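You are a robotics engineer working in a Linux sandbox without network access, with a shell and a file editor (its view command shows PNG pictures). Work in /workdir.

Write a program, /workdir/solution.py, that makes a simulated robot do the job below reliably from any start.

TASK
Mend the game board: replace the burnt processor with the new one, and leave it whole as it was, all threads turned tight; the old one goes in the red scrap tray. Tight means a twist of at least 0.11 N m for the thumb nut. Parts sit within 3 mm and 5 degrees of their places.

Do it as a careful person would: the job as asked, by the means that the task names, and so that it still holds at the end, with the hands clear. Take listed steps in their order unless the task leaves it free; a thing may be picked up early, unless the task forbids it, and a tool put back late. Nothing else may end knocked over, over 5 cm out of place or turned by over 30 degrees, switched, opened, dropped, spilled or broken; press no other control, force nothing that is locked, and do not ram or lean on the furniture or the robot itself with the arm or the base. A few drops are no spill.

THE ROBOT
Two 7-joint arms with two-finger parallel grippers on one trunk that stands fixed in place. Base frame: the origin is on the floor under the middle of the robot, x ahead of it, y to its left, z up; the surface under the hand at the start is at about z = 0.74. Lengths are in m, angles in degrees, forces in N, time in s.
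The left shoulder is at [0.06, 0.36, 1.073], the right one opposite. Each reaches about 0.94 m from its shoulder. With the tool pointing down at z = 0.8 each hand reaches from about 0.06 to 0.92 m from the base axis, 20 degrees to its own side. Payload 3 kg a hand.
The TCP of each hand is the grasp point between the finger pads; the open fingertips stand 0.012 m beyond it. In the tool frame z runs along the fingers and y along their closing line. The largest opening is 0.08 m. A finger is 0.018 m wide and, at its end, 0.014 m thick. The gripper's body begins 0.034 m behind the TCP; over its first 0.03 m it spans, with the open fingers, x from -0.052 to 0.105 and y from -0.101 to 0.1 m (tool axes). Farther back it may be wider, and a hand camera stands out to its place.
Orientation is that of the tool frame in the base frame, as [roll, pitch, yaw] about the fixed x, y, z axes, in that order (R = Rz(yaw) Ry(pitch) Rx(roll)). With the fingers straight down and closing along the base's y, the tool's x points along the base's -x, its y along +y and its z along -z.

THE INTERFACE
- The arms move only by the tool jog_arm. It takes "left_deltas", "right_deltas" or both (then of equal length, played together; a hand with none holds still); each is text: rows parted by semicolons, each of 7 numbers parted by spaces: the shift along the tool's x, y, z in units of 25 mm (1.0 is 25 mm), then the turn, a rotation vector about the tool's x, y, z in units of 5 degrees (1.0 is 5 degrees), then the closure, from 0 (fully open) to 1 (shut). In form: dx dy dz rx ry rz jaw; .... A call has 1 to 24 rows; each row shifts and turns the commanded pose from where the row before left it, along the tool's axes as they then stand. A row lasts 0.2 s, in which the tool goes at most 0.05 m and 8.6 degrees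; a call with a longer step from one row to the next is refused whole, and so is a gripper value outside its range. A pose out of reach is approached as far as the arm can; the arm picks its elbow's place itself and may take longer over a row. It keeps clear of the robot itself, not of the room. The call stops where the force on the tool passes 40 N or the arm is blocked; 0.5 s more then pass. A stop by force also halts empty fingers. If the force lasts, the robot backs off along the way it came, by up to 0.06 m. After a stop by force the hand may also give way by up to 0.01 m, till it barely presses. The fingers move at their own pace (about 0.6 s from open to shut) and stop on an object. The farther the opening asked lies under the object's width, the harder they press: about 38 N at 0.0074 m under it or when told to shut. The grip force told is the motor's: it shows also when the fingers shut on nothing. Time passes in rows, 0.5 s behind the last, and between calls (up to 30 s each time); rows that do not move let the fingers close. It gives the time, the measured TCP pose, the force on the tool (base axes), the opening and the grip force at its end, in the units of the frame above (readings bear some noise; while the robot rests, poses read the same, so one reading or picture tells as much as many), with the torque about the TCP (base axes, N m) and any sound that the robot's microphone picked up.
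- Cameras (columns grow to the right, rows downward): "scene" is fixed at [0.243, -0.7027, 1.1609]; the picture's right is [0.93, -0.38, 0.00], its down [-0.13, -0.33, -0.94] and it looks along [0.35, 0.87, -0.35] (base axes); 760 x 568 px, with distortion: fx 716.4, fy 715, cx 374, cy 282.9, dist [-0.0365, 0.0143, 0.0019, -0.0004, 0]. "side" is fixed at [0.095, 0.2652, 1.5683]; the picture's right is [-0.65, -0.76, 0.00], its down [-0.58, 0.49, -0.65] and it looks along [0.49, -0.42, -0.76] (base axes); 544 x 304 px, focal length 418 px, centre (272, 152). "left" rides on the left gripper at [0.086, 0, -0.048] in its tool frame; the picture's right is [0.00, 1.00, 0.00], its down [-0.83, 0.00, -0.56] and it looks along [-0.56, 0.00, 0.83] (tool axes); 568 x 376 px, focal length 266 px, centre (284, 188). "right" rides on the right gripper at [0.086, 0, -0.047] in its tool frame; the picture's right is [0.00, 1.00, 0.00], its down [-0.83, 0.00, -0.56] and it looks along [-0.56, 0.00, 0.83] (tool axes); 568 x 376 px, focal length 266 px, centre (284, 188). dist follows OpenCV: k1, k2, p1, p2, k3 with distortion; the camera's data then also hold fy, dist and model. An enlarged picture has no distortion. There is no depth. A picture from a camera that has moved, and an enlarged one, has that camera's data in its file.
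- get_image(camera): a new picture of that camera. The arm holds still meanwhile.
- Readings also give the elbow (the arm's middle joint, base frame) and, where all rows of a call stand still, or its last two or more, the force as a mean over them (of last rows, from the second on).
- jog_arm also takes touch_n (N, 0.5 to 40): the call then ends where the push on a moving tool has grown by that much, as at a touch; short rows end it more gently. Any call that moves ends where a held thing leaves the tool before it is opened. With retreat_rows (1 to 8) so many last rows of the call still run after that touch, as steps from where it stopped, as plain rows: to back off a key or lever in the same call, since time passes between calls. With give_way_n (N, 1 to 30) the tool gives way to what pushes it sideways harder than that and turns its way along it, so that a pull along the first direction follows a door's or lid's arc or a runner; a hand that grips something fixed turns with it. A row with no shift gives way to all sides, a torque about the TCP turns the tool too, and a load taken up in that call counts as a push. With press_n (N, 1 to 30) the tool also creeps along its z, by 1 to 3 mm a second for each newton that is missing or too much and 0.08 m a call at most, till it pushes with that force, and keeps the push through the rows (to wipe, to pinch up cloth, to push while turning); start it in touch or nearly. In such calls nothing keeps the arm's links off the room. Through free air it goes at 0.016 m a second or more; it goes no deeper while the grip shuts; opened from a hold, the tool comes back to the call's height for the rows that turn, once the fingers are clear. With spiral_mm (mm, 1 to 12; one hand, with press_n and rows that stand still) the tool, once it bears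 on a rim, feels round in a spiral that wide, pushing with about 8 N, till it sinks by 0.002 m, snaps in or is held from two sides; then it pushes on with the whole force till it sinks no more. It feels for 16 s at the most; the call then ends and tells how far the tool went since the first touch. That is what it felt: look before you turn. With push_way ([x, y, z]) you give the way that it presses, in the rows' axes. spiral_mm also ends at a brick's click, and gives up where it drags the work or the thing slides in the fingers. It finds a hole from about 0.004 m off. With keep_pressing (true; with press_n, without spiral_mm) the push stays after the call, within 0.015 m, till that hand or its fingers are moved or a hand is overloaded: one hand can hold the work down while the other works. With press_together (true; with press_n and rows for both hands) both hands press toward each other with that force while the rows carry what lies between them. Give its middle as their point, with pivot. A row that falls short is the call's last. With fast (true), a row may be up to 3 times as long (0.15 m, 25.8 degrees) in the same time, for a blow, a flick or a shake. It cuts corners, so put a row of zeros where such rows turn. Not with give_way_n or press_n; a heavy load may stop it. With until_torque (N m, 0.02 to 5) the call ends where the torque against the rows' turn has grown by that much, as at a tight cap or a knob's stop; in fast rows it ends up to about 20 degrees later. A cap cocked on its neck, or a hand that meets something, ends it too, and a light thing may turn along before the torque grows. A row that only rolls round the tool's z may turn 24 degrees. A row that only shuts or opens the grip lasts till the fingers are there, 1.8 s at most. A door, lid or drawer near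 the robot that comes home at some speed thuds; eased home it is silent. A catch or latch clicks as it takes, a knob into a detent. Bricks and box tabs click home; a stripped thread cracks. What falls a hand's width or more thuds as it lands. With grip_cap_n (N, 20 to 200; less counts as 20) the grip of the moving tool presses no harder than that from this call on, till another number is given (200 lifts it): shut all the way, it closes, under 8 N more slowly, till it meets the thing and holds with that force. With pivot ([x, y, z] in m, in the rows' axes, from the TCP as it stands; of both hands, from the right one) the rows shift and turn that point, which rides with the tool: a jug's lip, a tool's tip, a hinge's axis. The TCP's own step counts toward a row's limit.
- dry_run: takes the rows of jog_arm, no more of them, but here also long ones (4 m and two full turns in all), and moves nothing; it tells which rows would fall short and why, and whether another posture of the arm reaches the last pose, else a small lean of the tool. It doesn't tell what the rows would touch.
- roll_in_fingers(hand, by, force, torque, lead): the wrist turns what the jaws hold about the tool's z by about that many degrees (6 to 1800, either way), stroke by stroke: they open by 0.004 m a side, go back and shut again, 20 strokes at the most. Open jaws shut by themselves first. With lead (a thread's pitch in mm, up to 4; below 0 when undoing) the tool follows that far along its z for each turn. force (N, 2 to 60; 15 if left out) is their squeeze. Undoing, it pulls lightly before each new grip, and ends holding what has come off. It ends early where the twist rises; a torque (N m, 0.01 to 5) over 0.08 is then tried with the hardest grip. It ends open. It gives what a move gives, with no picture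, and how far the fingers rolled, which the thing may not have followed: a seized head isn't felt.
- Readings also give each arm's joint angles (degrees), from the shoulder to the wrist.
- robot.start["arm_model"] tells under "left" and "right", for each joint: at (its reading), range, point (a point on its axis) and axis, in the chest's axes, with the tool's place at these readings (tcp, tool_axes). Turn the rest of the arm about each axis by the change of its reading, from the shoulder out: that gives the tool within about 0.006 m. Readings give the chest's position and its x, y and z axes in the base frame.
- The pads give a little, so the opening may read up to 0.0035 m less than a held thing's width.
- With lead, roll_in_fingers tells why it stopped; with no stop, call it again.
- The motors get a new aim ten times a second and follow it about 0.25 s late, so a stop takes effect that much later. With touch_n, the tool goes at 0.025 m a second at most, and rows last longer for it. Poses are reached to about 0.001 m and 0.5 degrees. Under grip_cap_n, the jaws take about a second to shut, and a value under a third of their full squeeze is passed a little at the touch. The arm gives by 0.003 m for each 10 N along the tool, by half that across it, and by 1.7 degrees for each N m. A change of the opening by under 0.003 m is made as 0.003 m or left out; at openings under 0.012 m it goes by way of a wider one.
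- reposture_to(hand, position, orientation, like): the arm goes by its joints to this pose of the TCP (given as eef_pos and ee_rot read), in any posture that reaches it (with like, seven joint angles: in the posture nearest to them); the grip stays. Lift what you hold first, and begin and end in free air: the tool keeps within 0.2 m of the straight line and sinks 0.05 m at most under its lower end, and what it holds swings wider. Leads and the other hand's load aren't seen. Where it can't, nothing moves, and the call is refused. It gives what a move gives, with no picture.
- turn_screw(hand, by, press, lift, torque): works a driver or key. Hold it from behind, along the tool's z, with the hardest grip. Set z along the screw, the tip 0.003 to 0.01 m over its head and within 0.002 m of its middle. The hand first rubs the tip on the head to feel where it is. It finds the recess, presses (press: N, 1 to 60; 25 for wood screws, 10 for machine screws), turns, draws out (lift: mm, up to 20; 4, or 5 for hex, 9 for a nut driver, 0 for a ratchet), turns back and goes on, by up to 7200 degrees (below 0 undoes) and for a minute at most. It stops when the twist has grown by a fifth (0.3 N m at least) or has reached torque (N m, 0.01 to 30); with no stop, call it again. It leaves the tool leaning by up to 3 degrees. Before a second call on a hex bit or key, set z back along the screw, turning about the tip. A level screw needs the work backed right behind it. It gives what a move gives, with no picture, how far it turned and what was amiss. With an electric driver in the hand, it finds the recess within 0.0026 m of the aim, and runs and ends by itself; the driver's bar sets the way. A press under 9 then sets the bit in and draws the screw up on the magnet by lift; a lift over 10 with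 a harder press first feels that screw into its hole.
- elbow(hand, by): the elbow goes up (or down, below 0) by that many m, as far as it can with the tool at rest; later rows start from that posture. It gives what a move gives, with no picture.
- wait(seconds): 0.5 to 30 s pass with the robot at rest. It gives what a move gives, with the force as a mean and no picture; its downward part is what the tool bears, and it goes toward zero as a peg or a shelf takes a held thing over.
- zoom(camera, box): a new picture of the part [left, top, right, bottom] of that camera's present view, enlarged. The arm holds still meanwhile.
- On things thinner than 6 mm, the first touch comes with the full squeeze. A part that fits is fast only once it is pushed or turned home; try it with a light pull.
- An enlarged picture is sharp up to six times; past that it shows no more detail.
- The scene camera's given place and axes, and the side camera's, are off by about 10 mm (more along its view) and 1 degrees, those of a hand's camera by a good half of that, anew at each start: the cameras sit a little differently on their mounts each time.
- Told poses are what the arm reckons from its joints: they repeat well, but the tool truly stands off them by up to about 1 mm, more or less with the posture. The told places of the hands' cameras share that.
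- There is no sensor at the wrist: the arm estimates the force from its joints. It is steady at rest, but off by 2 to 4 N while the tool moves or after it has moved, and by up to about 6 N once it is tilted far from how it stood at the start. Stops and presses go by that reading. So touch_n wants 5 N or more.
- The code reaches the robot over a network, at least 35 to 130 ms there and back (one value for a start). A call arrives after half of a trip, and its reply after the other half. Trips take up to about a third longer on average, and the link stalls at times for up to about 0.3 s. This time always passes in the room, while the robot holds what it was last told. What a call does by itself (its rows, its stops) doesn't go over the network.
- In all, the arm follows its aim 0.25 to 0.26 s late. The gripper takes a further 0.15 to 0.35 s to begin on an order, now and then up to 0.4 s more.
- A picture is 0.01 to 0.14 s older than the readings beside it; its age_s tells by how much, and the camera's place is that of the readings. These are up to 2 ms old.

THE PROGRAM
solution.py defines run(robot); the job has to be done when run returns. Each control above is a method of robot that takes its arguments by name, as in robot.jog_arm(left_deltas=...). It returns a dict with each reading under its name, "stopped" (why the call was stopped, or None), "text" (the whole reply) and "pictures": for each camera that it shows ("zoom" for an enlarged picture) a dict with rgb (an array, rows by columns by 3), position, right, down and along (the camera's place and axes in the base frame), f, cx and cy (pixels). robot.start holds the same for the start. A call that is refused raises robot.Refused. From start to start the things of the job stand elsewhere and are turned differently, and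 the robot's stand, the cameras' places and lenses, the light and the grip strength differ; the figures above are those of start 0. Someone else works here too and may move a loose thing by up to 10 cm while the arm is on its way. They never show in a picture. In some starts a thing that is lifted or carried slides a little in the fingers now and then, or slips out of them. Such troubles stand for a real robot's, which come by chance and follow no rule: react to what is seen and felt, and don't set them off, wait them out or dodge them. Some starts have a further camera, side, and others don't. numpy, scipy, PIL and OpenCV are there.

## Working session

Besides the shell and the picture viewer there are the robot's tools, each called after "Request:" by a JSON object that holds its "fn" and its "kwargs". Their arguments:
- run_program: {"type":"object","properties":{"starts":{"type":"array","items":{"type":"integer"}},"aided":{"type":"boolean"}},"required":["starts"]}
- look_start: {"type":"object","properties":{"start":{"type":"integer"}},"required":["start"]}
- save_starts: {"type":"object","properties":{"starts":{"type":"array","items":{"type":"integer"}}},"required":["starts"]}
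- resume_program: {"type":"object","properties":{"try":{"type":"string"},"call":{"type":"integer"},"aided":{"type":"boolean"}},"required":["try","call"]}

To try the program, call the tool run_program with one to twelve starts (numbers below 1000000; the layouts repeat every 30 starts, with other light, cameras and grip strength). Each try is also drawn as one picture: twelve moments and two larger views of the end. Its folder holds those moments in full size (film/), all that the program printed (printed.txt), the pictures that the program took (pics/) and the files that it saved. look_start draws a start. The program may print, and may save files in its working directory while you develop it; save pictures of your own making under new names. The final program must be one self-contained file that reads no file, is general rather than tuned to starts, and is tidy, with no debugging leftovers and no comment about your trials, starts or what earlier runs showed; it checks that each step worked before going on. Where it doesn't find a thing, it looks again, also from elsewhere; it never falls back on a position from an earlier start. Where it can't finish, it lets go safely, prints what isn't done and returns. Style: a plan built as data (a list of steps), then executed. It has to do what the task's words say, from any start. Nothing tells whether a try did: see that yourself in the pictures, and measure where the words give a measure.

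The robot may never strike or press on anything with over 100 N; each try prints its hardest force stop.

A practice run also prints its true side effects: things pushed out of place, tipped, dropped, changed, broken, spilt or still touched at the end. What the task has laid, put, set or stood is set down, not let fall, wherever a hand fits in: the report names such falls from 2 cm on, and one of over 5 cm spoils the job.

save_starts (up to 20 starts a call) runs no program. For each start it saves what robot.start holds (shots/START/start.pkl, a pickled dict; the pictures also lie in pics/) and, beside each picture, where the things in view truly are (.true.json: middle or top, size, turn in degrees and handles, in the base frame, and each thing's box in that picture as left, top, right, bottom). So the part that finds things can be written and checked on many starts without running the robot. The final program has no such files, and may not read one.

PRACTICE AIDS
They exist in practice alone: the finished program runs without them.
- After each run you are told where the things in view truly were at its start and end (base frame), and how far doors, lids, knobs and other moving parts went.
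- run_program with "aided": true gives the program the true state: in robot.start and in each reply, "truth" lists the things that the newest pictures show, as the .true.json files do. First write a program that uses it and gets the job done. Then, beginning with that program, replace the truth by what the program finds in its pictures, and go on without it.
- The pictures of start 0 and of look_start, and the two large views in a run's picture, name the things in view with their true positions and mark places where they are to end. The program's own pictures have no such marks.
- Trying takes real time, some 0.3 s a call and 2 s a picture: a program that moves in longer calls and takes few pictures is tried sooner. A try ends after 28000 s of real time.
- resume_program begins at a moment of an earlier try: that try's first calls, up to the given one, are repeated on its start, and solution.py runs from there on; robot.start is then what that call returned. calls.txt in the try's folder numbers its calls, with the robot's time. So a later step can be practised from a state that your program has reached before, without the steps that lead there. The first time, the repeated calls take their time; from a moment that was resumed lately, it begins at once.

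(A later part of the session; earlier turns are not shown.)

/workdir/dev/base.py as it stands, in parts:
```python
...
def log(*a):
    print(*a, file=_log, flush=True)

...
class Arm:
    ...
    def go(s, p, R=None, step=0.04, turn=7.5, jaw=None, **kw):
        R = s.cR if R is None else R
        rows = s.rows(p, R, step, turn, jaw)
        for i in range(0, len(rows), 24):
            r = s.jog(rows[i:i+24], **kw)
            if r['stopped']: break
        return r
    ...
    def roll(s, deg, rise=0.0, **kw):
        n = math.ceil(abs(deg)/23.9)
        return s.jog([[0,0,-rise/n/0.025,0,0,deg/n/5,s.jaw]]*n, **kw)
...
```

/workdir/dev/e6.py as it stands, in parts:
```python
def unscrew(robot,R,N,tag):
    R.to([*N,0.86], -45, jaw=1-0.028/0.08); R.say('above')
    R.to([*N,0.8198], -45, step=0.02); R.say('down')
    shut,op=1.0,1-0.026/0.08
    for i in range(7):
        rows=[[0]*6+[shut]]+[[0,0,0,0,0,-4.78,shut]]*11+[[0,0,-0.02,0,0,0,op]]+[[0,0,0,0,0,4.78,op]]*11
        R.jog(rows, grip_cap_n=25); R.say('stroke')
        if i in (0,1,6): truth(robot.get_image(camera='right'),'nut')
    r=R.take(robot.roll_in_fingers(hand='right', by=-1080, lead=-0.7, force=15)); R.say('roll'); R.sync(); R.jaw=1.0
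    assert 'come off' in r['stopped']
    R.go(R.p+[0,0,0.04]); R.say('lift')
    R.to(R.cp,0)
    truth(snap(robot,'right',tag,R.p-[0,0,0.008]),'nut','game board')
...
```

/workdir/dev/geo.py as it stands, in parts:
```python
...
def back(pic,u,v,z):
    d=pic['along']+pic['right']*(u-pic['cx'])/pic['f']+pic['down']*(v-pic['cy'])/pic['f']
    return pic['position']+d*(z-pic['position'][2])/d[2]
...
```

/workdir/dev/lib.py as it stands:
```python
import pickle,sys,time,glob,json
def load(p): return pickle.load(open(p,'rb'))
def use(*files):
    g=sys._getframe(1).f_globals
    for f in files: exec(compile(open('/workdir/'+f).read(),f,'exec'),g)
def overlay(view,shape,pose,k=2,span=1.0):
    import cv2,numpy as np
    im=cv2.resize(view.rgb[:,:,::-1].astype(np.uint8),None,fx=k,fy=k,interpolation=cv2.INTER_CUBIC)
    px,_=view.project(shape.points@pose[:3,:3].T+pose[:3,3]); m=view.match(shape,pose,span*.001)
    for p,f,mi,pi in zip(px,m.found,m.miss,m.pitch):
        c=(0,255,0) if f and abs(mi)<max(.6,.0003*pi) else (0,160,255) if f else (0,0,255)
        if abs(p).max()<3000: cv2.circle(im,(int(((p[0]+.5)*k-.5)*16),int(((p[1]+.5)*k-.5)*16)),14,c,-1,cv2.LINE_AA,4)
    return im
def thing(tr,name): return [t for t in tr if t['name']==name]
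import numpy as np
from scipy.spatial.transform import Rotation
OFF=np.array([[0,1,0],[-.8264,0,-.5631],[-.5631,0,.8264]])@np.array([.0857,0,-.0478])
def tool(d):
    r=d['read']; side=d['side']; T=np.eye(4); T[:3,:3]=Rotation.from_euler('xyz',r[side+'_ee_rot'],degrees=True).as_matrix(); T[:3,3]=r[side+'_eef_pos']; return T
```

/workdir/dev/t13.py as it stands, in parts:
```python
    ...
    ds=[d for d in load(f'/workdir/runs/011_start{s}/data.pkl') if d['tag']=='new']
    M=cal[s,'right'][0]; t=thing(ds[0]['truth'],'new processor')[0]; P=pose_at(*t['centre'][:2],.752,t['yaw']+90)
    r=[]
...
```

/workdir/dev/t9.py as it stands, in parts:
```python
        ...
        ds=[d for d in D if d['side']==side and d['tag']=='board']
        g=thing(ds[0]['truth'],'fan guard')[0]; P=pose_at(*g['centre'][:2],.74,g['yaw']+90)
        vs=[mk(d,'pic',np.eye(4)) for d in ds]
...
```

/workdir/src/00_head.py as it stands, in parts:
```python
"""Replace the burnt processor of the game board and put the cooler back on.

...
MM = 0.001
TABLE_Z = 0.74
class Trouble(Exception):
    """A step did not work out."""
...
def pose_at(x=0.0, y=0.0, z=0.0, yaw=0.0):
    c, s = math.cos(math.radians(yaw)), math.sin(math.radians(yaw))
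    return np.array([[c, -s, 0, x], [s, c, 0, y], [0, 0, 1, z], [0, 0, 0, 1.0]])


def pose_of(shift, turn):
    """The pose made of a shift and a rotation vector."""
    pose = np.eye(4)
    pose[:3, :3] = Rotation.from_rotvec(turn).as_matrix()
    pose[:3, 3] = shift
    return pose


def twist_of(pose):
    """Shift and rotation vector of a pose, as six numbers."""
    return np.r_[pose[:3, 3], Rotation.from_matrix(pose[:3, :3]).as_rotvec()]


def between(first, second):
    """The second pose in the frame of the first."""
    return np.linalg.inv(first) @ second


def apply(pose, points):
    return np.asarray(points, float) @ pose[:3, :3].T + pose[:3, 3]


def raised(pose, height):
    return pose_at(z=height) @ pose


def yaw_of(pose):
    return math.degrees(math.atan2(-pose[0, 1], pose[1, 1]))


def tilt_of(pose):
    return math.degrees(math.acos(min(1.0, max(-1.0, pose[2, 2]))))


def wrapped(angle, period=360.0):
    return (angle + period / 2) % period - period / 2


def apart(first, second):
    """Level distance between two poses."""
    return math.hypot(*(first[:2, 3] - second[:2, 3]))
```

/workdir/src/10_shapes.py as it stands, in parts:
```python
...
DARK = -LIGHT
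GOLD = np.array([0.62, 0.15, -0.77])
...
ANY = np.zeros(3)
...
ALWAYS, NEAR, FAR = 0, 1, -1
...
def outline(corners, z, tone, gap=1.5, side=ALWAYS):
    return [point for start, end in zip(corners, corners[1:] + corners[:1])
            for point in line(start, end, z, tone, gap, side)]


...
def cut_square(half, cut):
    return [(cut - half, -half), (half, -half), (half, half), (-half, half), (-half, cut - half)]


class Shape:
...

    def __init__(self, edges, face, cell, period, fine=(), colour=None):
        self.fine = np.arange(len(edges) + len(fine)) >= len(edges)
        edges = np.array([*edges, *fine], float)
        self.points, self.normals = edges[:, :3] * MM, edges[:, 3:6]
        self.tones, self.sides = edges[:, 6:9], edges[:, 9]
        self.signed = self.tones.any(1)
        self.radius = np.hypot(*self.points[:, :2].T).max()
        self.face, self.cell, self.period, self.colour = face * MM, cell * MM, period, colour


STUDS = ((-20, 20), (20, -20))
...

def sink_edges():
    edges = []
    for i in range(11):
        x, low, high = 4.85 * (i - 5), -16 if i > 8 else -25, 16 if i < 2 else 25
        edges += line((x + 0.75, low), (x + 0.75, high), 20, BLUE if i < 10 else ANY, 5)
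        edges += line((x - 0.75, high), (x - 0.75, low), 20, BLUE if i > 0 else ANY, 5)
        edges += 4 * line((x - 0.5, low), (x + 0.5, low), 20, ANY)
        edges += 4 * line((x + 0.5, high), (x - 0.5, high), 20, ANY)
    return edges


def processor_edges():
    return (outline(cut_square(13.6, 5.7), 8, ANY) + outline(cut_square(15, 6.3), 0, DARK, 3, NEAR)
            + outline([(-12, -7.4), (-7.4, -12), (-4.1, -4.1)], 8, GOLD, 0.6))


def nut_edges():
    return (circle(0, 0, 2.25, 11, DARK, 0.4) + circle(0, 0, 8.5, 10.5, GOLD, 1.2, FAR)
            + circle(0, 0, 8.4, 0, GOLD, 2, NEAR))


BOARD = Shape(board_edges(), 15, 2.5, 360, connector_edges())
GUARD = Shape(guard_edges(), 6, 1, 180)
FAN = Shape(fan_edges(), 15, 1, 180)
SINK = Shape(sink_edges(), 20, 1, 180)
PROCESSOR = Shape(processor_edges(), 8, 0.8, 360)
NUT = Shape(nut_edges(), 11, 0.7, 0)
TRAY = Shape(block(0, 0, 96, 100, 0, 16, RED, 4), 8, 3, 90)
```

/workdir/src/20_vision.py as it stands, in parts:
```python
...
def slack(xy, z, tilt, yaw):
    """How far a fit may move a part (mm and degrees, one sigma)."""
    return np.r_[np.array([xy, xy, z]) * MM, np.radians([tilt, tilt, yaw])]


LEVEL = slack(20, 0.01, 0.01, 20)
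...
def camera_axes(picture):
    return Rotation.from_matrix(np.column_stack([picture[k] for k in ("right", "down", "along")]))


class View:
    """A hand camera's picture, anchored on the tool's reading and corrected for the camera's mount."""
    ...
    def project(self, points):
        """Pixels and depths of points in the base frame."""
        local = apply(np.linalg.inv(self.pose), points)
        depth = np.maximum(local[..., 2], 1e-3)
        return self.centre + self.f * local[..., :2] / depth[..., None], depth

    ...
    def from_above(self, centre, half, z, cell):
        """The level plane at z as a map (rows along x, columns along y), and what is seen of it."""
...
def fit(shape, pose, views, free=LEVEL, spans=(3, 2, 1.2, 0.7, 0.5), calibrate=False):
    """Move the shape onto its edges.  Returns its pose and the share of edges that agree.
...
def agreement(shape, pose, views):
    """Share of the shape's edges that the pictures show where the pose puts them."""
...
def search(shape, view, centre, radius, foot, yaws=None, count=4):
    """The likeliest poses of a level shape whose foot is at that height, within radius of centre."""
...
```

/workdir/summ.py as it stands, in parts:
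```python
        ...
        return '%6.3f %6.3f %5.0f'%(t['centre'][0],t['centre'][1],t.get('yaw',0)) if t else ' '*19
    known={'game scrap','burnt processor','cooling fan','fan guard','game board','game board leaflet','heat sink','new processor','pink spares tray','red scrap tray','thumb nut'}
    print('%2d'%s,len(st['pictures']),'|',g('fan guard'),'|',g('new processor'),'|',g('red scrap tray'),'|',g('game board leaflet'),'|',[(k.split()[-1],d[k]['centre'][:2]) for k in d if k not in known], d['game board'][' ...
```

```bash
cd /workdir; python3 - <<'E'
p='/workdir/src/10_shapes.py'; s=open(p).read()
a=s.index('def processor_edges'); b=s.index('def nut_edges')
s=s[:a]+'''def processor_edges():
    return (outline(cut_square(13.5, 5.7), 8, ANY) + outline(cut_square(15, 6.2), 0, DARK, 4, NEAR)
            + outline([(-12, -7.4), (-7.4, -12), (-4.2, -4.2)], 8, GOLD, 0.6))


'''+s[b:]
s=s.replace("def __init__(self, edges, face, cell, period, fine=(), colour=None):","def __init__(self, edges, face, cell, period, fine=()):")
s=s.replace("self.face, self.cell, self.period, self.colour = face * MM, cell * MM, period, colour","self.face, self.cell, self.period = face * MM, cell * MM, period")
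s=s.replace('''def sink_edges():
    edges = []
''','''def sink_edges():
    edges = box(0, 0, 50, 50, 0, ANY, 4, NEAR)
''')
open(p,'w').write(s)
p='/workdir/src/20_vision.py'; s=open(p).read()
s+='''
def find(shape, view, centre, radius, foot, free=LEVEL, yaws=None, count=4):
    """Poses of the shape near centre, each with its share of agreeing edges, the best first."""
    spans = [k * shape.cell / MM for k in (2.5, 2, 1.4, 1)] + [1.2, 0.8]
    candidates = search(shape, view, centre, radius, foot, yaws, count)
    fits = [fit(shape, pose, [view], free, spans) for score, pose in candidates
            if score > max(0.24, 0.7 * candidates[0][0])]
    return sorted(fits, key=lambda found: -found[1])


def colour_at(view, pose, points):
    """The median colour at points (mm) of a thing."""
    pixels, _ = view.project(apply(pose, np.array(points) * MM))
    return np.median(view.colours(pixels[None])[0], axis=0) + 1


def bare_mat(view, centre, half, cell, mat=None):
    """A map of where nothing lies on the mat, and the mat's hue."""
    colours, seen = view.from_above(centre, half, TABLE_Z, cell)
    light = np.log(colours + 8)
    hue = np.dstack([light[..., 0] - light[..., 1], light[..., 2] - light[..., 1]])
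    relief = cv2.morphologyEx(light.mean(2), cv2.MORPH_GRADIENT, np.ones((3, 3), np.uint8))
    plain = seen & (relief < 0.2)
    if mat is None:
        mat = np.median(hue[plain], axis=0)
    return plain & (np.linalg.norm(hue - mat, axis=2) < 0.14), mat

'''
open(p,'w').write(s)
E
cat > src/30_arm.py <<'E'

# --------------------------------------------------------------------------
# One arm and its camera.  The hand's pose is kept upright: the identity has
# the fingers pointing down, closing along y, and the camera on the -x side.
# --------------------------------------------------------------------------

TO_TOOL = np.array([-1.0, 1.0, -1.0])
REACH = 0.765               # level distance from the shoulder within which the hand works well
WRIST = (-192.0, 88.0)      # usable range of the wrist's roll
GRIP_N = 28
TOUCH_N = 6
ROLL_ROW = 23.9


class Dropped(Trouble):
    """The part in the hand is gone."""


class Arm:
    def __init__(self, robot, side):
        self.robot, self.side = robot, side
        self.sign = 1 if side == "left" else -1
        self.shoulder = np.array([0.06, 0.36 * self.sign])
        self.read(robot.start)
        self.aim = self.pose
        self.jaw = min(1.0, max(0.0, 1 - self.width / 0.08))
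        self.load = None
        picture = robot.start["pictures"][side]
        self.offset = camera_axes(picture).inv().apply(picture["position"] - self.pose[:3, 3])
        self.mount = np.eye(4)
        self.calibrated = False

    def read(self, reply):
        turn = Rotation.from_euler("xyz", reply[self.side + "_ee_rot"], degrees=True)
        self.pose = pose_of(reply[self.side + "_eef_pos"], turn.as_rotvec()) @ np.diag([*TO_TOOL, 1])
        self.force = np.array(reply[self.side + "_ft_force"])
        self.width = reply[self.side + "_width"]
        self.squeeze = reply[self.side + "_grasp_force"]
        self.joint7 = reply[self.side + "_joint angles"][6]

    # ---- where the hand can go

    def distance(self, pose):
        return np.linalg.norm(pose[:2, 3] - self.shoulder)

    def bearing(self, pose):
        x, y = pose[:2, 3] - self.shoulder
        return math.degrees(math.atan2(y, x))

    def wrist_for(self, pose):
        """About the wrist's roll that this hand pose takes."""
        middle = sum(WRIST) / 2
        return middle + wrapped(self.sign * (yaw_of(pose) - self.bearing(pose)) - middle)

    def can_face(self, pose):
        return WRIST[0] <= self.wrist_for(pose) <= WRIST[1]

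    def with_wrist(self, pose, wrist):
        """The upright hand pose at that place that has the wrist at that roll."""
        return pose_at(*pose[:3, 3], self.bearing(pose) + self.sign * wrist)

    def within_reach(self, pose):
        """The pose, drawn in toward the shoulder as far as it needs to be."""
        drawn = pose.copy()
        drawn[:2, 3] += (self.shoulder - pose[:2, 3]) * max(0.0, 1 - (REACH + 0.015) / self.distance(pose))
        return drawn

    # ---- moving

    def row(self, shift=(0, 0, 0), turn=(0, 0, 0), jaw=None):
        return [*(TO_TOOL * shift / 0.025), *(TO_TOOL * np.degrees(turn) / 5), self.jaw if jaw is None else jaw]

    def roll_rows(self, degrees, most=ROLL_ROW, jaw=None):
        count = math.ceil(abs(degrees) / most - 1e-6)
        return [self.row(turn=(0, 0, math.radians(degrees) / count), jaw=jaw) for _ in range(count)]

    def path_rows(self, start, end, fractions):
        turn = twist_of(between(start, end))[3:]
        rows = []
        for done, reached in zip([0.0, *fractions], fractions):
            axes = start[:3, :3] @ Rotation.from_rotvec(turn * done).as_matrix()
            rows.append(self.row(axes.T @ (end - start)[:3, 3] * (reached - done), turn * (reached - done)))
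        return rows

    def play(self, rows, **options):
        """Run the rows.  Returns why they stopped early, if they did."""
        for first in range(0, len(rows), 24):
            batch = rows[first:first + 24]
            text = "; ".join(" ".join("%.5f" % value for value in row) for row in batch)
            reply = self.robot.jog_arm(**{self.side + "_deltas": text}, **options)
            self.read(reply)
            self.jaw = batch[-1][6]
            for row in batch:
                self.aim = self.aim @ pose_of(TO_TOOL * row[:3] * 0.025, np.radians(TO_TOOL * row[3:6] * 5))
            short = "out of reach" in reply["text"]
            if reply["stopped"] or short or "press_n" in options:
                self.aim = self.pose
            if self.load and ("left the tool" in (reply["stopped"] or "") or not self.holds(self.load)):
                raise Dropped("the %s slipped out of the hand" % self.load.name)
            if short:
                raise Trouble("a pose is out of the %s arm's reach" % self.side)
            if reply["stopped"]:
                return reply["stopped"]
        return None

    def move(self, target):
        """Go through free air in a straight line, easing in and out."""
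        if np.linalg.norm((self.aim - self.pose)[:3, 3]) > 3 * MM:
            self.aim = self.pose
        present = self.joint7 + wrapped(self.wrist_for(self.aim) - self.joint7)
        swing = self.sign * (self.wrist_for(target) - present) + self.bearing(target) - self.bearing(self.aim)
        swing = swing if abs(swing) > 70 else 0.0
        start = self.aim @ pose_at(yaw=swing)
        change = twist_of(between(start, target))
        stride = 0.025 if self.load else 0.045
        count = math.ceil(1e-6 + math.pi / 2 * max(np.linalg.norm(change[:3]) / stride,
                                                   math.degrees(np.linalg.norm(change[3:])) / 8.4))
        fractions = (1 - np.cos(np.arange(1, count + 1) * math.pi / count)) / 2
        stopped = self.play(self.roll_rows(swing) + self.path_rows(start, target, fractions))
        if stopped:
            raise Trouble("the %s arm was stopped on its way" % self.side)

    def travel(self, target, height):
        """Go to the target by way of at least that height."""
        height = max(height, target[2, 3])
        if self.aim[2, 3] < height - 2 * MM:
            self.move(raised(self.aim, height - self.aim[2, 3]))
        self.move(raised(target, height - target[2, 3]))
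        if target[2, 3] < height:
            self.move(target)

    def settle(self, target):
        """Go to the target and take out what the arm is then still off by."""
        self.move(target)
        for _ in range(5):
            error = (target - self.pose)[:3, 3]
            if math.hypot(*error[:2]) < 0.3 * MM and abs(error[2]) < 0.6 * MM:
                break
            self.play([self.row(0.6 * self.aim[:3, :3].T @ error), self.row()])

    def feel(self, *legs, touch=TOUCH_N):
        """Go straight up or down through (height, step) legs.  Tells whether something was in the way."""
        rows, height = [], self.pose[2, 3]
        for goal, step in legs:
            count = round(abs(goal - height) / step)
            if (goal - height) * (legs[-1][0] - self.pose[2, 3]) > 0 and count:
                rows += [self.row(self.aim[2, :3] * (goal - height) / count)] * count
                height = goal
        return bool(rows and self.play(rows, touch_n=touch))

    def open(self, width):
        self.load = None
        self.play([self.row(jaw=1 - width / 0.08)])

    def shut(self):
        self.play([self.row(jaw=1.0)], grip_cap_n=GRIP_N)

    def holds(self, part):
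        return self.squeeze > 5 and -4 * MM < self.width - part.width < 2 * MM

    # ---- looking

    def look(self):
        self.play([self.row()])
        picture = self.robot.get_image(camera=self.side)["pictures"][self.side]
        return View(picture, self.pose[:3, 3], self.offset, self.mount)

    def zoom(self, view, shape, pose):
        """An enlarged picture of a shape in the view just taken."""
        rows, columns = view.rgb.shape[:2]
        pixels, _ = view.project(apply(pose, shape.points))
        low, high = pixels.min(0) - 8, pixels.max(0) + 8
        half = np.clip(max((high - low) / (columns, rows)), 1 / 6, 1) * np.array([columns, rows]) / 2
        middle = np.clip((low + high) / 2, half, (columns, rows) - half)
        box = [int(value) for value in (*(middle - half), *(middle + half))]
        picture = self.robot.zoom(camera=self.side, box=box)["pictures"]["zoom"]
        return View(picture, self.pose[:3, 3], self.offset, self.mount)

E
cat > src/40_job.py <<'E'

# --------------------------------------------------------------------------
# The job
# --------------------------------------------------------------------------

STUD_TOP = TABLE_Z + 73 * MM
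CLEAR_Z = STUD_TOP + 14 * MM    # fingers and loads pass over everything at this height
PITCH = 0.7 * MM
THREAD = 4 * MM                 # a seated nut rises this far before it is free
STROKE = 11 * ROLL_ROW
TIGHT_NM = 0.15
TRAY_FLOOR = TABLE_Z + 4 * MM
SPARE_FOOT = TABLE_Z + 12 * MM


@dataclass(eq=False)
class Part:
    name: str
    shape: Shape
    seat: np.ndarray            # its place, in the board's frame
    width: float
    grip: float                 # height of the TCP over its foot when held
    opening: float
    place: str = "seat"         # seat, spares, mat, scrap, hand or lost
    pose: np.ndarray = None     # where it was last seen or let go
    hold: np.ndarray = field(default_factory=lambda: np.eye(4))     # its pose in the hand


def make_parts():
    def part(name, shape, seat, width, grip, opening, place="seat"):
        return Part(name, shape, pose_at(*np.array(seat) * MM), width * MM, grip * MM, opening * MM, place)

    parts = [
        part("first nut", NUT, (*STUDS[0], 66), 17, 14, 28),
        part("second nut", NUT, (*STUDS[1], 66), 17, 14, 28),
        part("fan guard", GUARD, (0, 0, 60), 50, 13.8, 64),
        part("fan", FAN, (0, 0, 45), 50, 16, 64),
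        part("heat sink", SINK, (0, 0, 25), 50, 19, 64),
        part("burnt processor", PROCESSOR, (0, 0, 17), 27.5, 15.8, 40),
        part("new processor", PROCESSOR, (0, 0, 17), 27.5, 15.8, 40, "spares"),
    ]
    return {part.name: part for part in parts}


def upright(pose):
    return pose_at(*pose[:3, 3], yaw_of(pose))


def turned_like(shape, pose, model):
    """Of the poses in which the shape looks the same, the one turned most like the model."""
    gap = wrapped(yaw_of(model) - yaw_of(pose))
    return pose @ pose_at(yaw=gap - wrapped(gap, shape.period) if shape.period else gap)


def tray_kind(view, pose):
    red, green, blue = colour_at(view, pose, [(x, y, 4) for x in (-27, 27) for y in (-27, 0, 27)])
    if green < 0.5 * red and 0.7 * green < blue < 0.55 * red:
        return "scrap"
    return "spares" if green < 0.88 * red and blue > green else None


class Job:
    def __init__(self, robot):
        self.robot = robot
        self.arms = [Arm(robot, "left"), Arm(robot, "right")]
        self.active = None
        self.parts = make_parts()
        self.board = None
        self.trays = {}
        self.mat = None
        self.free = None

    # ---- arms

    def rest(self, arm):
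        arm.travel(pose_at(0.42, 0.40 * arm.sign, 1.0), 1.0)

    def use(self, arm):
        """Make that arm the working one, with the other out of its way."""
        if arm is not self.active:
            for other in self.arms:
                if other is not arm and self.active in (None, other):
                    self.rest(other)
            self.active = arm
        return arm

    def arm_for(self, *poses):
        return min(self.arms, key=lambda arm: max(arm.distance(pose) for pose in poses))

    def ready(self, arm):
        self.use(arm)
        if not arm.calibrated:
            self.calibrate(arm)
        return arm

    def calibrate(self, arm):
        """Learn how the camera sits on the hand from four views round the board."""
        self.see_board(arm)
        views, poses = [], []
        for wrist, height in ((65, 0.15), (-20, 0.19), (-105, 0.15), (-185, 0.19)):
            place = arm.within_reach(raised(self.board @ pose_at(y=-0.015), height))
            arm.travel(arm.with_wrist(place, wrist), CLEAR_Z)
            views.append(arm.look())
            yaws = yaw_of(self.board) + np.array([-3, 0, 3])
            found = find(BOARD, views[-1], self.board[:2, 3], 0.03, TABLE_Z, slack(20, 20, 1, 20), yaws)
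            if not found or found[0][1] < 0.3:
                raise Trouble("lost sight of the board")
            poses.append(found[0][0])
        terms = np.vstack([np.c_[np.eye(3)[:, :2], -view.pose[:3, :3]] for view in views])
        seen = np.concatenate([pose[:3, 3] - (0, 0, TABLE_Z) for pose in poses])
        x, y, *shift = np.linalg.lstsq(terms, seen, rcond=None)[0]
        for view in views:
            view.mount = arm.mount @ pose_at(*shift)
        spans = (3, 2, 1.5, 1.2, 1, 0.7, 0.5, 0.5)
        board, _ = fit(BOARD, pose_at(x, y, TABLE_Z, yaw_of(poses[1])), views, LEVEL, spans, calibrate=True)
        if min(agreement(BOARD, board, [view]) for view in views) < 0.33:
            raise Trouble("the views of the board disagree")
        self.board, arm.mount, arm.calibrated = board, views[0].mount, True

    # ---- finding things

    def survey(self, arms):
        """Views of the whole bench from high up, one after another."""
        for x, y in ((0.38, 0.14), (0.54, 0.28), (0.54, 0.0), (0.40, 0.40)):
            for arm in arms:
                self.use(arm).travel(pose_at(x, y * arm.sign, 1.04), 1.04)
                yield arm, arm.look()

    def find_board(self):
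        for _, view in self.survey([self.active] if self.active else self.arms):
            found = find(BOARD, view, view.pose[:2, 3] + (0.25, 0), 0.36, TABLE_Z, slack(20, 20, 1, 20))
            if found and found[0][1] > 0.4:
                self.board = pose_at(*found[0][0][:2, 3], TABLE_Z, yaw_of(found[0][0]))
                return
        raise Trouble("the board is nowhere to be seen")

    def track_board(self, view):
        """Follow the board in this view.  Tells whether it was seen."""
        free = slack(20, 0.7, 0.15, 20) if self.active.calibrated else slack(20, 20, 1, 20)
        found = find(BOARD, view, self.board[:2, 3], 0.13, TABLE_Z, free)
        if not found or found[0][1] < 0.33:
            return False
        pose, _ = fit(BOARD, found[0][0], [view], free, (0.7, 0.5))
        height = pose[2, 3] if self.active.calibrated else TABLE_Z
        self.board = pose_at(*pose[:2, 3], np.clip(height, TABLE_Z - MM, TABLE_Z + MM), yaw_of(pose))
        return True

    def see_board(self, arm):
        """Look at the board from right above it, and return that view."""
        for _ in range(4):
            place = arm.within_reach(raised(self.board, 0.135))
            arm.travel(place if arm.can_face(place) else arm.with_wrist(place, 40), CLEAR_Z + 0.02)
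            view, before = arm.look(), self.board
            if not self.track_board(view):
                self.find_board()
            elif apart(before, self.board) < 0.015:
                return view
        raise Trouble("the board can't be made out")

    def spot_tray(self, view, kind, centre, radius):
        for pose, share in find(TRAY, view, centre, radius, TABLE_Z, count=8):
            if share > 0.15 and tray_kind(view, pose) == kind:
                self.trays[kind] = pose_at(*pose[:3, 3], wrapped(yaw_of(pose), 90))
                return True
        return False

    def find_tray(self, kind):
        arms = sorted(self.arms, key=lambda arm: arm.side != ("left" if kind == "scrap" else "right"))
        for arm in arms:
            for _, view in self.survey([arm]):
                if self.spot_tray(view, kind, view.pose[:2, 3] + (0.25, 0), 0.4):
                    return self.trays[kind]
        raise Trouble("the %s tray is nowhere to be seen" % kind)

    def examine(self, arm, view, part, pose, free):
        """Fit the part closely in an enlarged picture.  Returns its pose, or None if it isn't there."""
        close = arm.zoom(view, part.shape, pose)
        pose, share = fit(part.shape, pose, [close], free, (2, 1.4, 1, 0.7, 0.5, 0.4))
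        if part.shape is PROCESSOR:
            red, _, blue = colour_at(close, pose, [(x, y, 8) for x, y in ((-11, 6), (-11, 11), (11, 11), (11, -11))])
            if (red > 1.35 * blue) != (part.name == "burnt processor"):
                return None
        return pose if share > 0.5 else None

    def spot(self, arm, view, part, radius, foot):
        """Search the view for a loose part."""
        others = [other.pose for other in self.parts.values() if other is not part and other.place == "mat"]
        others += [self.board @ other.seat for other in self.parts.values()
                   if other.shape is NUT and other.place == "seat"]
        found = [pose for pose, share in find(part.shape, view, part.pose[:2, 3], radius, foot)
                 if share > 0.3 and all(apart(pose, other) > 0.012 for other in others)]
        for pose in found[:2]:
            pose = self.examine(arm, view, part, pose, slack(20, 0.7, 0.3, 20))
            if pose is not None:
                return turned_like(part.shape, pose, part.pose)
        return None

    def locate(self, arm, part):
        """Find a part and end with the hand above it."""
        if part.place == "seat":
            view = self.see_board(arm)
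            pose = self.examine(arm, view, part, self.board @ part.seat, slack(1, 0.4, 0.3, 1))
            if pose is None:
                raise Trouble("the %s isn't seen in its place" % part.name)
            part.pose = pose
            return
        foot = SPARE_FOOT if part.place == "spares" else TABLE_Z
        for shift in ((0, 0), (0, 0), (-0.1, 0), (-0.03, 0.12), (-0.03, -0.12), (0.06, 0)):
            place = arm.within_reach(pose_at(*part.pose[:2, 3] + shift, foot + 0.105))
            arm.travel(place, CLEAR_Z + 0.02)
            pose = self.spot(arm, arm.look(), part, 0.13, foot)
            if pose is not None:
                part.pose = pose
                return
        raise Trouble("the %s is nowhere to be seen" % part.name)

    def free_spot(self, arm):
        """A place on the bare mat, near the board and in reach of both arms."""
        cell, half = 5 * MM, 0.32
        if self.free is None:
            arm.travel(pose_at(max(0.34, self.board[0, 3] - 0.22), self.board[1, 3], 1.0), CLEAR_Z + 0.02)
            centre = self.board[:2, 3] - (0.1, 0)
            bare, self.mat = bare_mat(arm.look(), centre, half, cell, self.mat)
            room = cv2.distanceTransform(np.pad(bare, 1).astype(np.uint8), cv2.DIST_L2, 5)[1:-1, 1:-1] * cell
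            self.free = centre + (np.argwhere(room > 0.05) - len(bare) // 2) * cell, room[room > 0.05]
        spots, room = self.free
        from_stack = np.linalg.norm(spots - self.board[:2, 3], axis=1)
        cost = from_stack - 2 * np.minimum(room, 0.07) + 1e3 * (from_stack < 0.16)
        for other in self.arms:
            cost += 1e3 * (np.linalg.norm(spots - other.shoulder, axis=1) > 0.72)
        for part in self.parts.values():
            if part.place == "mat":
                cost += 1e3 * (np.linalg.norm(spots - part.pose[:2, 3], axis=1) < 0.055 + part.width * 0.7)
        if not len(cost) or cost.min() > 1:
            self.free = None
            raise Trouble("there is no free place on the mat")
        return pose_at(*spots[cost.argmin()], TABLE_Z)

    # ---- taking and putting

    def pick(self, arm, part):
        """Grip a part that is free, and lift it clear."""
        for _ in range(3):
            self.locate(arm, part)
            if arm.distance(part.pose) > REACH + 0.02:
                raise Trouble("the %s is out of this arm's reach" % part.name)
            grasp = raised(upright(part.pose), part.grip)
            if part.shape is NUT:
                grasp = pose_at(*grasp[:3, 3])
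            elif not arm.can_face(grasp):
                grasp = grasp @ pose_at(yaw=180)
            top = STUD_TOP if part.place == "seat" else part.pose[2, 3] + part.shape.face + 6 * MM
            arm.jaw = 1 - part.opening / 0.08
            arm.travel(raised(grasp, top + 0.018 - grasp[2, 3]), CLEAR_Z + 0.012)
            pose = self.examine(arm, arm.look(), part, part.pose, slack(1, 0.3, 0.3, 1))
            if pose is not None and apart(pose, part.pose) < 1.5 * MM:
                break
        else:
            raise Trouble("the %s isn't where it was seen" % part.name)
        arm.feel((grasp[2, 3] + 4 * MM, 5 * MM), (grasp[2, 3], 2 * MM))
        if arm.pose[2, 3] > grasp[2, 3] + 2.5 * MM:
            raise Trouble("the hand can't get down to the %s" % part.name)
        arm.settle(grasp)
        arm.shut()
        if not arm.holds(part):
            raise Trouble("the grip missed the %s" % part.name)
        part.hold = between(arm.pose, upright(part.pose))
        part.hold[1, 3] = 0.0
        self.lift(arm, part)

    def lift(self, arm, part):
        start, came_from = arm.pose[2, 3], part.place
        arm.load, part.place = part, "hand"
        if came_from == "seat" and arm.feel((start + 6 * MM, 2 * MM), (CLEAR_Z + part.grip, 5 * MM), touch=9):
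            arm.feel((start, 2 * MM))
            arm.open(part.opening)
            part.place = came_from
            raise Trouble("the %s doesn't come free" % part.name)
        arm.move(raised(arm.aim, CLEAR_Z + part.grip - arm.aim[2, 3]))

    def release(self, arm, part, place):
        part.pose, part.place = upright(arm.pose @ part.hold), place
        arm.open(part.opening)
        arm.move(raised(arm.aim, CLEAR_Z + 0.02 - arm.aim[2, 3]))

    def set_down(self, arm, part, spot, place):
        """Lower the part in the hand until it stands on the spot, and let go."""
        height = spot[2, 3] - part.hold[2, 3]
        arm.move(raised(arm.aim, height + 0.014 - arm.aim[2, 3]))
        arm.feel((height - 2.5 * MM, 2 * MM))
        self.release(arm, part, place)

    def park(self, arm, part):
        for _ in range(3):
            spot = self.free_spot(arm)
            arm.travel(raised(spot, CLEAR_Z + part.grip - TABLE_Z), CLEAR_Z + part.grip)
            bare, _ = bare_mat(arm.look(), spot[:2, 3], 0.03, 3 * MM, self.mat)
            if bare.mean() > 0.93:
                return self.set_down(arm, part, spot, "mat")
            self.free = None
        raise Trouble("there is no free place on the mat")

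    def scrap(self, arm, part):
        for _ in range(3):
            tray = self.trays["scrap"]
            arm.travel(raised(tray, CLEAR_Z + part.grip - TABLE_Z), CLEAR_Z + part.grip)
            if not self.spot_tray(arm.look(), "scrap", tray[:2, 3], 0.13):
                del self.trays["scrap"]
                break
            if apart(tray, self.trays["scrap"]) < 6 * MM:
                return self.set_down(arm, part, raised(tray, TRAY_FLOOR - TABLE_Z), "scrap")
        raise Trouble("the scrap tray isn't where it was seen")

    def check_hold(self, arm, view, part):
        """Measure how the part sits in the fingers."""
        expected = arm.pose @ part.hold
        close = arm.zoom(view, part.shape, expected)
        pose, share = fit(part.shape, expected, [close], slack(0.6, 0.4, 0.4, 1), (1.2, 0.8, 0.5, 0.4))
        for x, z in ((0, 0), (-3, 0), (3, 0), (0, -3), (-3, -3), (3, -3), (0, -6)):
            start = arm.pose @ pose_at(x * MM, 0, z * MM) @ part.hold
            slid, better = fit(part.shape, start, [close], slack(4, 4, 8, 2), (4, 3, 2, 1.4, 1, 0.7, 0.5, 0.4))
            if better > share + 0.15:
                pose, share = slid, better - 0.14
        if share < 0.45 or tilt_of(between(arm.pose, pose)) > 3:
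            raise Trouble("the %s has shifted in the fingers" % part.name)
        part.hold = upright(between(arm.pose, pose))
        if part.shape is NUT:
            part.hold = pose_at(*part.hold[:3, 3])
            if math.hypot(*part.hold[:2, 3]) > 1.2 * MM:
                raise Trouble("the %s has shifted in the fingers" % part.name)

    def line_up(self, arm, part):
        """Bring the part in the hand just over its place.  Returns the hand's pose for it seated."""
        for _ in range(4):
            goal = self.board @ part.seat @ np.linalg.inv(part.hold)
            if part.shape is NUT:
                goal = goal @ pose_at(yaw=yaw_of(arm.with_wrist(goal, 30)) - yaw_of(goal))
            hover = raised(goal, STUD_TOP + 5 * MM - (self.board @ part.seat)[2, 3])
            arm.travel(hover, hover[2, 3] if apart(arm.pose, hover) < 0.01 else CLEAR_Z + part.grip)
            view, before = arm.look(), self.board @ part.seat
            if not self.track_board(view):
                self.see_board(arm)
            elif apart(before, self.board @ part.seat) < 4 * MM:
                self.check_hold(arm, view, part)
                seat = self.board @ part.seat
                if part.shape is NUT:
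                    seat = pose_at(*seat[:3, 3], yaw_of(arm.aim))
                return seat @ np.linalg.inv(part.hold)
        raise Trouble("the board can't be made out")

    def insert(self, arm, part, entry, depth):
        """Lower the part onto its place, which begins entry above the seat, until it is depth above it."""
        for attempt in range(3):
            goal = self.line_up(arm, part)
            seated = goal[2, 3]
            arm.settle(raised(goal, entry + 2.5 * MM))
            arm.feel((seated + max(depth, entry - 4 * MM), 1.2 * MM), (seated + depth + 3 * MM, 4 * MM),
                     (seated + depth - 1.5 * MM, 1.5 * MM))
            if arm.pose[2, 3] > seated + depth + 1.5 * MM and attempt:
                arm.play([arm.row()] * 3, press_n=8, spiral_mm=3)
            if arm.pose[2, 3] < seated + depth + 1.5 * MM:
                return
            arm.feel((STUD_TOP + 5 * MM - part.hold[2, 3], 3 * MM), touch=12)
        raise Trouble("the %s doesn't go into its place" % part.name)

    def mount(self, arm, part):
        foot = TABLE_Z + part.seat[2, 3]
        self.insert(arm, part, 4.5 * MM if part.shape is PROCESSOR else STUD_TOP - foot, 0.0)
        self.release(arm, part, "seat")
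        view = self.see_board(arm)
        seat = self.board @ part.seat
        pose = self.examine(arm, view, part, seat, slack(1.5, 1.5, 2, 2))
        if pose is None or np.linalg.norm((pose - seat)[:3, 3]) > 2.2 * MM or tilt_of(pose) > 3:
            raise Trouble("the %s doesn't sit right" % part.name)

    def fetch(self, part, goal=None):
        """Take a part with an arm that reaches the goal too, passing it on by way of the mat if need be."""
        if part.place == "seat":
            part.pose = self.board @ part.seat
        elif part.pose is None:
            part.pose = self.find_tray("spares")
        ends = [part.pose] if goal is None else [part.pose, goal]
        arm = self.arm_for(*ends)
        if goal is not None and max(arm.distance(end) for end in ends) > REACH and part.place != "mat":
            self.park(self.fetch(part), part)
            arm = self.arm_for(goal)
        self.ready(arm)
        self.free_spot(arm)
        self.pick(arm, part)
        return arm

    # ---- threads

    def nut_height(self, arm, nut):
        """How far a nut on its stud stands above its seat."""
        view = self.see_board(arm)
        seat = self.board @ nut.seat
        close = arm.zoom(view, NUT, raised(seat, 2 * MM))
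        pose, share = max((fit(NUT, raised(seat, height * MM), [close], slack(0.05, 5, 0.1, 0.1), (1.5, 1, 0.7, 0.5))
                           for height in (0, 2, 4)), key=lambda found: found[1])
        if share < 0.4:
            raise Trouble("the %s isn't seen on its stud" % nut.name)
        return pose[2, 3] - seat[2, 3]

    def straddle(self, arm, nut, height, way):
        """Put the open fingers round a nut, the wrist wound up for strokes that way (1 undoes)."""
        place = raised(self.board @ nut.seat, nut.grip + max(0.0, height))
        place = arm.with_wrist(place, 72 if way * arm.sign < 0 else 72 - STROKE)
        arm.jaw = 1 - nut.opening / 0.08
        arm.travel(raised(place, 0.018), CLEAR_Z + 0.015)
        if arm.feel((place[2, 3], 4 * MM)) and arm.pose[2, 3] > place[2, 3] + 2 * MM:
            raise Trouble("the hand can't get down to the %s" % nut.name)
        arm.settle(place)

    def stroke(self, arm, nut, degrees, back=None):
        """Grip, turn, let go and turn back."""
        wide = 1 - nut.opening / 0.08
        rows = [arm.row(jaw=1.0), *arm.roll_rows(degrees, jaw=1.0), arm.row(jaw=wide)]
        if arm.play(rows + arm.roll_rows(-degrees if back is None else back, jaw=wide), grip_cap_n=GRIP_N):
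            raise Trouble("the hand was stopped while turning the %s" % nut.name)

    def unscrew(self, nut):
        arm = self.ready(self.arm_for(self.board))
        self.free_spot(arm)
        for _ in range(6):
            height = self.nut_height(arm, nut)
            strokes = min(4, round((THREAD - 0.4 * MM - height) / PITCH * 360 / STROKE))
            self.straddle(arm, nut, height, 1)
            if strokes > 1:
                for _ in range(strokes):
                    self.stroke(arm, nut, STROKE)
                continue
            reply = self.robot.roll_in_fingers(hand=arm.side, by=-900, lead=-PITCH / MM, force=20)
            arm.read(reply)
            arm.aim, arm.jaw = arm.pose, 1 - nut.opening / 0.08
            if "come off" in reply["text"]:
                arm.shut()
                nut.hold = pose_at(z=-nut.grip)
                self.lift(arm, nut)
                return arm
        raise Trouble("the %s doesn't come off" % nut.name)

    def start_thread(self, nut):
        arm = self.fetch(nut, self.board)
        self.insert(arm, nut, STUD_TOP - TABLE_Z - nut.seat[2, 3], THREAD)
        arm.load, nut.place = None, "seat"
        room = arm.wrist_for(arm.aim) - WRIST[0] if arm.sign > 0 else WRIST[1] - arm.wrist_for(arm.aim)
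        self.stroke(arm, nut, -min(room, STROKE), back=0)

    def tighten(self, nut):
        arm = self.ready(self.arm_for(self.board))
        for _ in range(6):
            height = self.nut_height(arm, nut)
            self.straddle(arm, nut, height - MM, -1)
            if height > 0.5 * MM:
                for _ in range(min(4, math.ceil(height / PITCH * 360 / STROKE))):
                    self.stroke(arm, nut, -STROKE)
            elif self.twist_home(arm, nut):
                return
        raise Trouble("the %s doesn't come tight" % nut.name)

    def twist_home(self, arm, nut):
        """Turn the nut slowly until it has twice in a row resisted with more than the twist needed."""
        start, resisted = arm.aim, 0
        for _ in range(5):
            arm.shut()
            stopped = arm.play(arm.roll_rows(-160, 8), until_torque=TIGHT_NM)
            resisted = resisted + 1 if stopped and "torque" in stopped else 0
            arm.open(nut.opening)
            if resisted == 2:
                return True
            arm.move(start)
        return False

    # ---- the steps of the plan

    def take_off(self, name):
        part = self.parts[name]
        if part.place != "mat":
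            threaded = part.shape is NUT and part.place == "seat"
            self.park(self.unscrew(part) if threaded else self.fetch(part), part)

    def throw_out(self, name):
        part = self.parts[name]
        tray = self.trays["scrap"] if "scrap" in self.trays else self.find_tray("scrap")
        self.scrap(self.fetch(part, tray), part)

    def put_on(self, name):
        part = self.parts[name]
        self.mount(self.fetch(part, self.board), part)

    def screw_on(self, name):
        nut = self.parts[name]
        if nut.place != "seat":
            self.start_thread(nut)
        self.tighten(nut)

    def withdraw(self):
        for arm in self.arms:
            self.rest(arm)

    def recover(self):
        """Get to a safe state: nothing in the hand, and the hand up."""
        arm = self.active
        if arm is None:
            return
        part = arm.load
        if part and arm.holds(part):
            arm.feel((CLEAR_Z + part.grip, 4 * MM), touch=15)
            self.park(arm, part)
            return
        if part:
            part.pose, part.place = upright(arm.pose @ part.hold), "lost"
        arm.open(min(0.08, arm.width + 0.012))
        arm.feel((max(CLEAR_Z + 0.02, arm.pose[2, 3]), 5 * MM), touch=15)

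E
cat > src/50_plan.py <<'E'

# --------------------------------------------------------------------------
# The plan
# --------------------------------------------------------------------------

PLAN = [
    ("find the board", Job.find_board),
    ("take off the first nut", Job.take_off, "first nut"),
    ("take off the second nut", Job.take_off, "second nut"),
    ("take off the fan guard", Job.take_off, "fan guard"),
    ("take off the fan", Job.take_off, "fan"),
    ("take off the heat sink", Job.take_off, "heat sink"),
    ("put the burnt processor in the scrap tray", Job.throw_out, "burnt processor"),
    ("put in the new processor", Job.put_on, "new processor"),
    ("put on the heat sink", Job.put_on, "heat sink"),
    ("put on the fan", Job.put_on, "fan"),
    ("put on the fan guard", Job.put_on, "fan guard"),
    ("screw the first nut tight", Job.screw_on, "first nut"),
    ("screw the second nut tight", Job.screw_on, "second nut"),
    ("take the hands away", Job.withdraw),
]
ATTEMPTS = 5


def attempt(job, action, *arguments):
    """Run one action.  Tells whether it worked."""
    try:
        action(job, *arguments)
        return True
    except (Trouble, job.robot.Refused) as trouble:
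        print("  trouble:", trouble)
        return False


def run(robot):
    job = Job(robot)
    for number, (title, action, *arguments) in enumerate(PLAN):
        for _ in range(ATTEMPTS):
            if attempt(job, action, *arguments):
                break
            attempt(job, Job.recover)
        else:
            attempt(job, Job.withdraw)
            print("Not done:", "; ".join(step[0] for step in PLAN[number:-1]))
            return
    print("The board is mended.")
E
cat > dev/t14.py <<'E'
from lib import *
use('src/00_head.py','src/10_shapes.py','src/20_vision.py','src/30_arm.py','src/40_job.py')
np.set_printoptions(precision=2,suppress=True,linewidth=170)
for s in range(30):
    st=load(f'/workdir/shots/{s}/start.pkl'); o=''
    for side in('left','right'):
        tr=json.load(open(glob.glob(f'/workdir/shots/{s}/pics/*{side}*.true.json')[0]))['things']
        v=View(st['pictures'][side],np.array(st[side+'_eef_pos']),OFF,np.eye(4))
        t=time.time(); f=find(BOARD,v,v.pose[:2,3]+(.2,0),.36,TABLE_Z,slack(20,20,1,20)); g=thing(tr,'fan guard')
        o+=' %s B %s'%(side[0],'%.2f %s'%(f[0][1],'%3.0f'%(np.linalg.norm(f[0][0][:2,3]-g[0]['centre'][:2])*1e3) if g else ' - ') if f else '   none ')
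        for kind,name in(('scrap','red scrap tray'),('spares','pink spares tray')):
            if (kind=='scrap')!=(side=='left'): continue
            g=thing(tr,name); fs=find(TRAY,v,v.pose[:2,3]+(.2,0),.4,TABLE_Z,count=8)
            for p,q in fs[:3]:
                c=colour_at(v,p,[(x, y, 4) for x in (-27, 27) for y in (-27, 0, 27)])
                o+=' [%s %.2f %s %.2f %.2f]'%(str(tray_kind(v,p))[:2],q,'%3.0f'%(np.linalg.norm(p[:2,3]-g[0]['centre'][:2])*1e3) if g else ' - ',c[1]/c[0],c[2]/c[0])
    print(s,o,'%.1f'%(time.time()-t))
E
cd dev; python3 t14.py
```

```text
0  l B    none  [sc 0.65   7 0.44 0.41] [sc 0.60   8 0.44 0.40] [sc 0.41   6 0.45 0.42] r B    none  [sp 0.66   9 0.71 0.79] [No 0.48 264 1.53 1.16] 1.2
1  l B    none  [sc 0.56  14 0.44 0.41] [No 0.43 302 1.13 1.05] [sc 0.41  15 0.44 0.41] r B    none  [No 0.62 251 1.37 1.09] [sp 0.51   2 0.70 0.79] [sp 0.44   8 0.72 0.81] 1.2
2  l B 0.62   3 [sc 0.70  12 0.41 0.36] [sc 0.55  14 0.41 0.37] [sc 0.55  14 0.42 0.37] r B    none  [sp 0.50  11 0.69 0.76] [No 0.40 361 1.33 1.06] [No 0.38 372 1.53 1.12] 1.1
3  l B 0.62   2 [sc 0.52  21 0.39 0.34] [sc 0.47   6 0.40 0.35] [sc 0.44  17 0.46 0.40] r B 0.50   9 [sp 0.45  10 0.68 0.73] [sp 0.39  19 0.67 0.73] [No 0.32 321 1.10 0.83] 1.2
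4  l B 0.74   6 [sc 0.69   9 0.44 0.39] [sc 0.59   4 0.43 0.39] [sc 0.41  11 0.44 0.39] r B 0.77   5 [No 0.80 265 1.39 1.08] [sp 0.47   4 0.72 0.77] [sp 0.44  10 0.73 0.77] 1.4
5  l B 0.53  12 [sc 0.78  11 0.42 0.36] [sc 0.70  17 0.41 0.36] [sc 0.68  11 0.41 0.36] r B 0.56   6 [sp 0.48   7 0.67 0.68] [sp 0.44  12 0.66 0.68] [sp 0.27   9 0.67 0.68] 1.2
6  l B 0.74   1 [sc 0.66   4 0.45 0.39] [sc 0.51   3 0.42 0.38] [sc 0.51   3 0.42 0.38] r B 0.67   8 [sp 0.54   9 0.70 0.71] [sp 0.48   9 0.70 0.72] 1.2
7  l B 0.73   5 [sc 0.50   3 0.47 0.45] [sc 0.50   7 0.47 0.45] [sc 0.46  11 0.46 0.45] r B 0.69   3 [sp 0.57  12 0.72 0.81] [sp 0.50   4 0.73 0.81] [No 0.49 281 1.55 1.18] 1.2
8  l B 0.66   7 [sc 0.52   9 0.41 0.35] [sc 0.47  15 0.42 0.37] [sc 0.46  14 0.42 0.36] r B 0.55   8 [sp 0.44  11 0.70 0.75] [sp 0.42   9 0.66 0.72] [sc 0.40 521 0.43 0.36] 1.2
9  l B 0.63   4 [sc 0.50  11 0.42 0.37] [sc 0.39  11 0.43 0.37] [sc 0.38   4 0.40 0.35] r B 0.63  12 [sp 0.46  14 0.74 0.81] [sp 0.46  15 0.70 0.78] [sp 0.18  24 0.87 0.92] 1.3
10  l B    none  [sc 0.69   6 0.44 0.40] [sc 0.59   7 0.44 0.39] [sc 0.44  13 0.42 0.38] r B    none  [sp 0.50   4 0.69 0.75] [sp 0.47   4 0.69 0.75] [No 0.46 238 1.05 0.92] 1.2
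11  l B    none  [sc 0.50   5 0.48 0.47] [sc 0.44  12 0.48 0.46] [No 0.29 150 0.92 0.39] r B 0.53   3 [sp 0.42  22 0.69 0.77] [sp 0.40  22 0.69 0.77] [sp 0.37   2 0.72 0.78] 1.3
12  l B 0.75   5 [sc 0.50  12 0.43 0.39] [sc 0.46   7 0.43 0.39] [sc 0.46  15 0.44 0.39] r B 0.71   5 [sp 0.74   5 0.69 0.74] [sp 0.68   6 0.69 0.74] 1.2
13  l B 0.80   3 [sc 0.54   9 0.45 0.43] [sc 0.51   4 0.46 0.44] [sc 0.51  11 0.45 0.43] r B 0.80   3 [sp 0.49   6 0.72 0.81] 1.2
14  l B 0.63   4 [sc 0.74   6 0.43 0.38] [sc 0.63   3 0.43 0.38] [sc 0.63   3 0.43 0.38] r B 0.71   7 [sp 0.65   6 0.73 0.79] [sp 0.63   8 0.73 0.79] [sp 0.61  10 0.73 0.79] 1.2
15  l B 0.63   3 [sc 0.82   5 0.43 0.39] [sc 0.80   5 0.43 0.39] [sc 0.67  16 0.42 0.38] r B 0.56   3 [No 0.53 266 1.48 1.10] [sp 0.50   4 0.71 0.76] [sp 0.50  12 0.71 0.76] 1.3
16  l B 0.63   5 [sc 0.52  15 0.42 0.39] [sc 0.52  24 0.46 0.42] [sc 0.50  13 0.42 0.39] r B    none  [sp 0.54   1 0.71 0.75] [sp 0.49   6 0.71 0.75] [No 0.37 326 1.46 1.03] 1.4
17  l B 0.82  12 [sc 0.81  10 0.43 0.40] [sc 0.76  15 0.42 0.39] [sc 0.57  10 0.40 0.37] r B 0.63   3 [sp 0.69   6 0.66 0.69] [sp 0.49  14 0.65 0.69] 1.4
18  l B 0.61   8 [sc 0.64  16 0.40 0.36] [sc 0.54   8 0.40 0.35] [sc 0.44  24 0.41 0.37] r B 0.73   4 [sp 0.70   3 0.68 0.73] [sp 0.34  16 0.64 0.71] 1.3
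19  l B 0.70   7 [sc 0.51  14 0.40 0.36] [sc 0.50   5 0.41 0.38] [sc 0.50  15 0.40 0.36] r B 0.79   6 [sp 0.80  12 0.72 0.80] [sp 0.59  28 0.70 0.79] [sp 0.32  41 0.69 0.77] 1.1
20  l B 0.68   2 [sc 0.50   6 0.43 0.39] [sc 0.46  19 0.42 0.39] [sc 0.41  12 0.43 0.40] r B 0.64   6 [sp 0.53  10 0.73 0.79] [sp 0.52  10 0.73 0.79] 1.3
21  l B 0.75   5 [sc 0.78  16 0.43 0.38] [sc 0.78  16 0.43 0.38] [sc 0.71   5 0.44 0.39] r B 0.48  11 [sp 0.52  11 0.70 0.75] [No 0.52 208 1.46 1.02] [sp 0.47  19 0.68 0.74] 1.1
22  l B 0.67   8 [sc 0.56   8 0.42 0.38] [sc 0.45  14 0.43 0.39] [sc 0.41  13 0.43 0.39] r B 0.75   7 [sp 0.53   9 0.70 0.76] [No 0.38 287 1.44 1.09] [sp 0.33   2 0.70 0.76] 1.2
23  l B 0.69  15 [sc 0.50  20 0.42 0.36] [sc 0.50  20 0.42 0.36] [sc 0.42  14 0.43 0.37] r B 0.59   5 [sp 0.49   4 0.73 0.81] [sp 0.48   4 0.73 0.81] [No 0.36 347 1.53 1.18] 1.4
24  l B 0.68   2 [sc 0.78   2 0.41 0.37] [sc 0.70  11 0.40 0.36] [sc 0.46  18 0.39 0.34] r B 0.53   8 [sp 0.65  17 0.68 0.74] [sp 0.56   9 0.68 0.74] 1.3
25  l B 0.61  12 [sc 0.65  17 0.44 0.42] [sc 0.65  11 0.44 0.43] [sc 0.49   2 0.44 0.43] r B 0.68   3 [sp 0.60   5 0.72 0.85] [sp 0.59   5 0.72 0.85] [No 0.54 306 1.67 1.29] 1.3
26  l B 0.52   6 [sc 0.92   6 0.43 0.40] [sc 0.91   5 0.43 0.40] [sc 0.61  12 0.43 0.39] r B 0.61   5 [sp 0.51   4 0.69 0.75] [sp 0.45   4 0.70 0.75] [No 0.41 448 1.13 1.09] 1.1
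27  l B 0.66   3 [sc 0.59  22 0.41 0.37] [sc 0.54   7 0.42 0.38] [sc 0.44   1 0.43 0.39] r B 0.68   6 [sp 0.54  18 0.73 0.83] [No 0.50 290 1.61 1.22] [sp 0.44  17 0.73 0.82] 1.2
28  l B 0.69   7 [sc 0.68   5 0.42 0.37] [sc 0.68  11 0.41 0.36] [sc 0.67  11 0.41 0.36] r B 0.78  14 [sp 0.63  18 0.71 0.74] [sp 0.44  18 0.72 0.75] 1.2
29  l B 0.67   4 [sc 0.49   8 0.41 0.37] [sc 0.44   6 0.43 0.39] [sc 0.33   5 0.43 0.39] r B 0.67   3 [sp 0.45   4 0.69 0.73] [sp 0.45   4 0.69 0.74] 1.2
```

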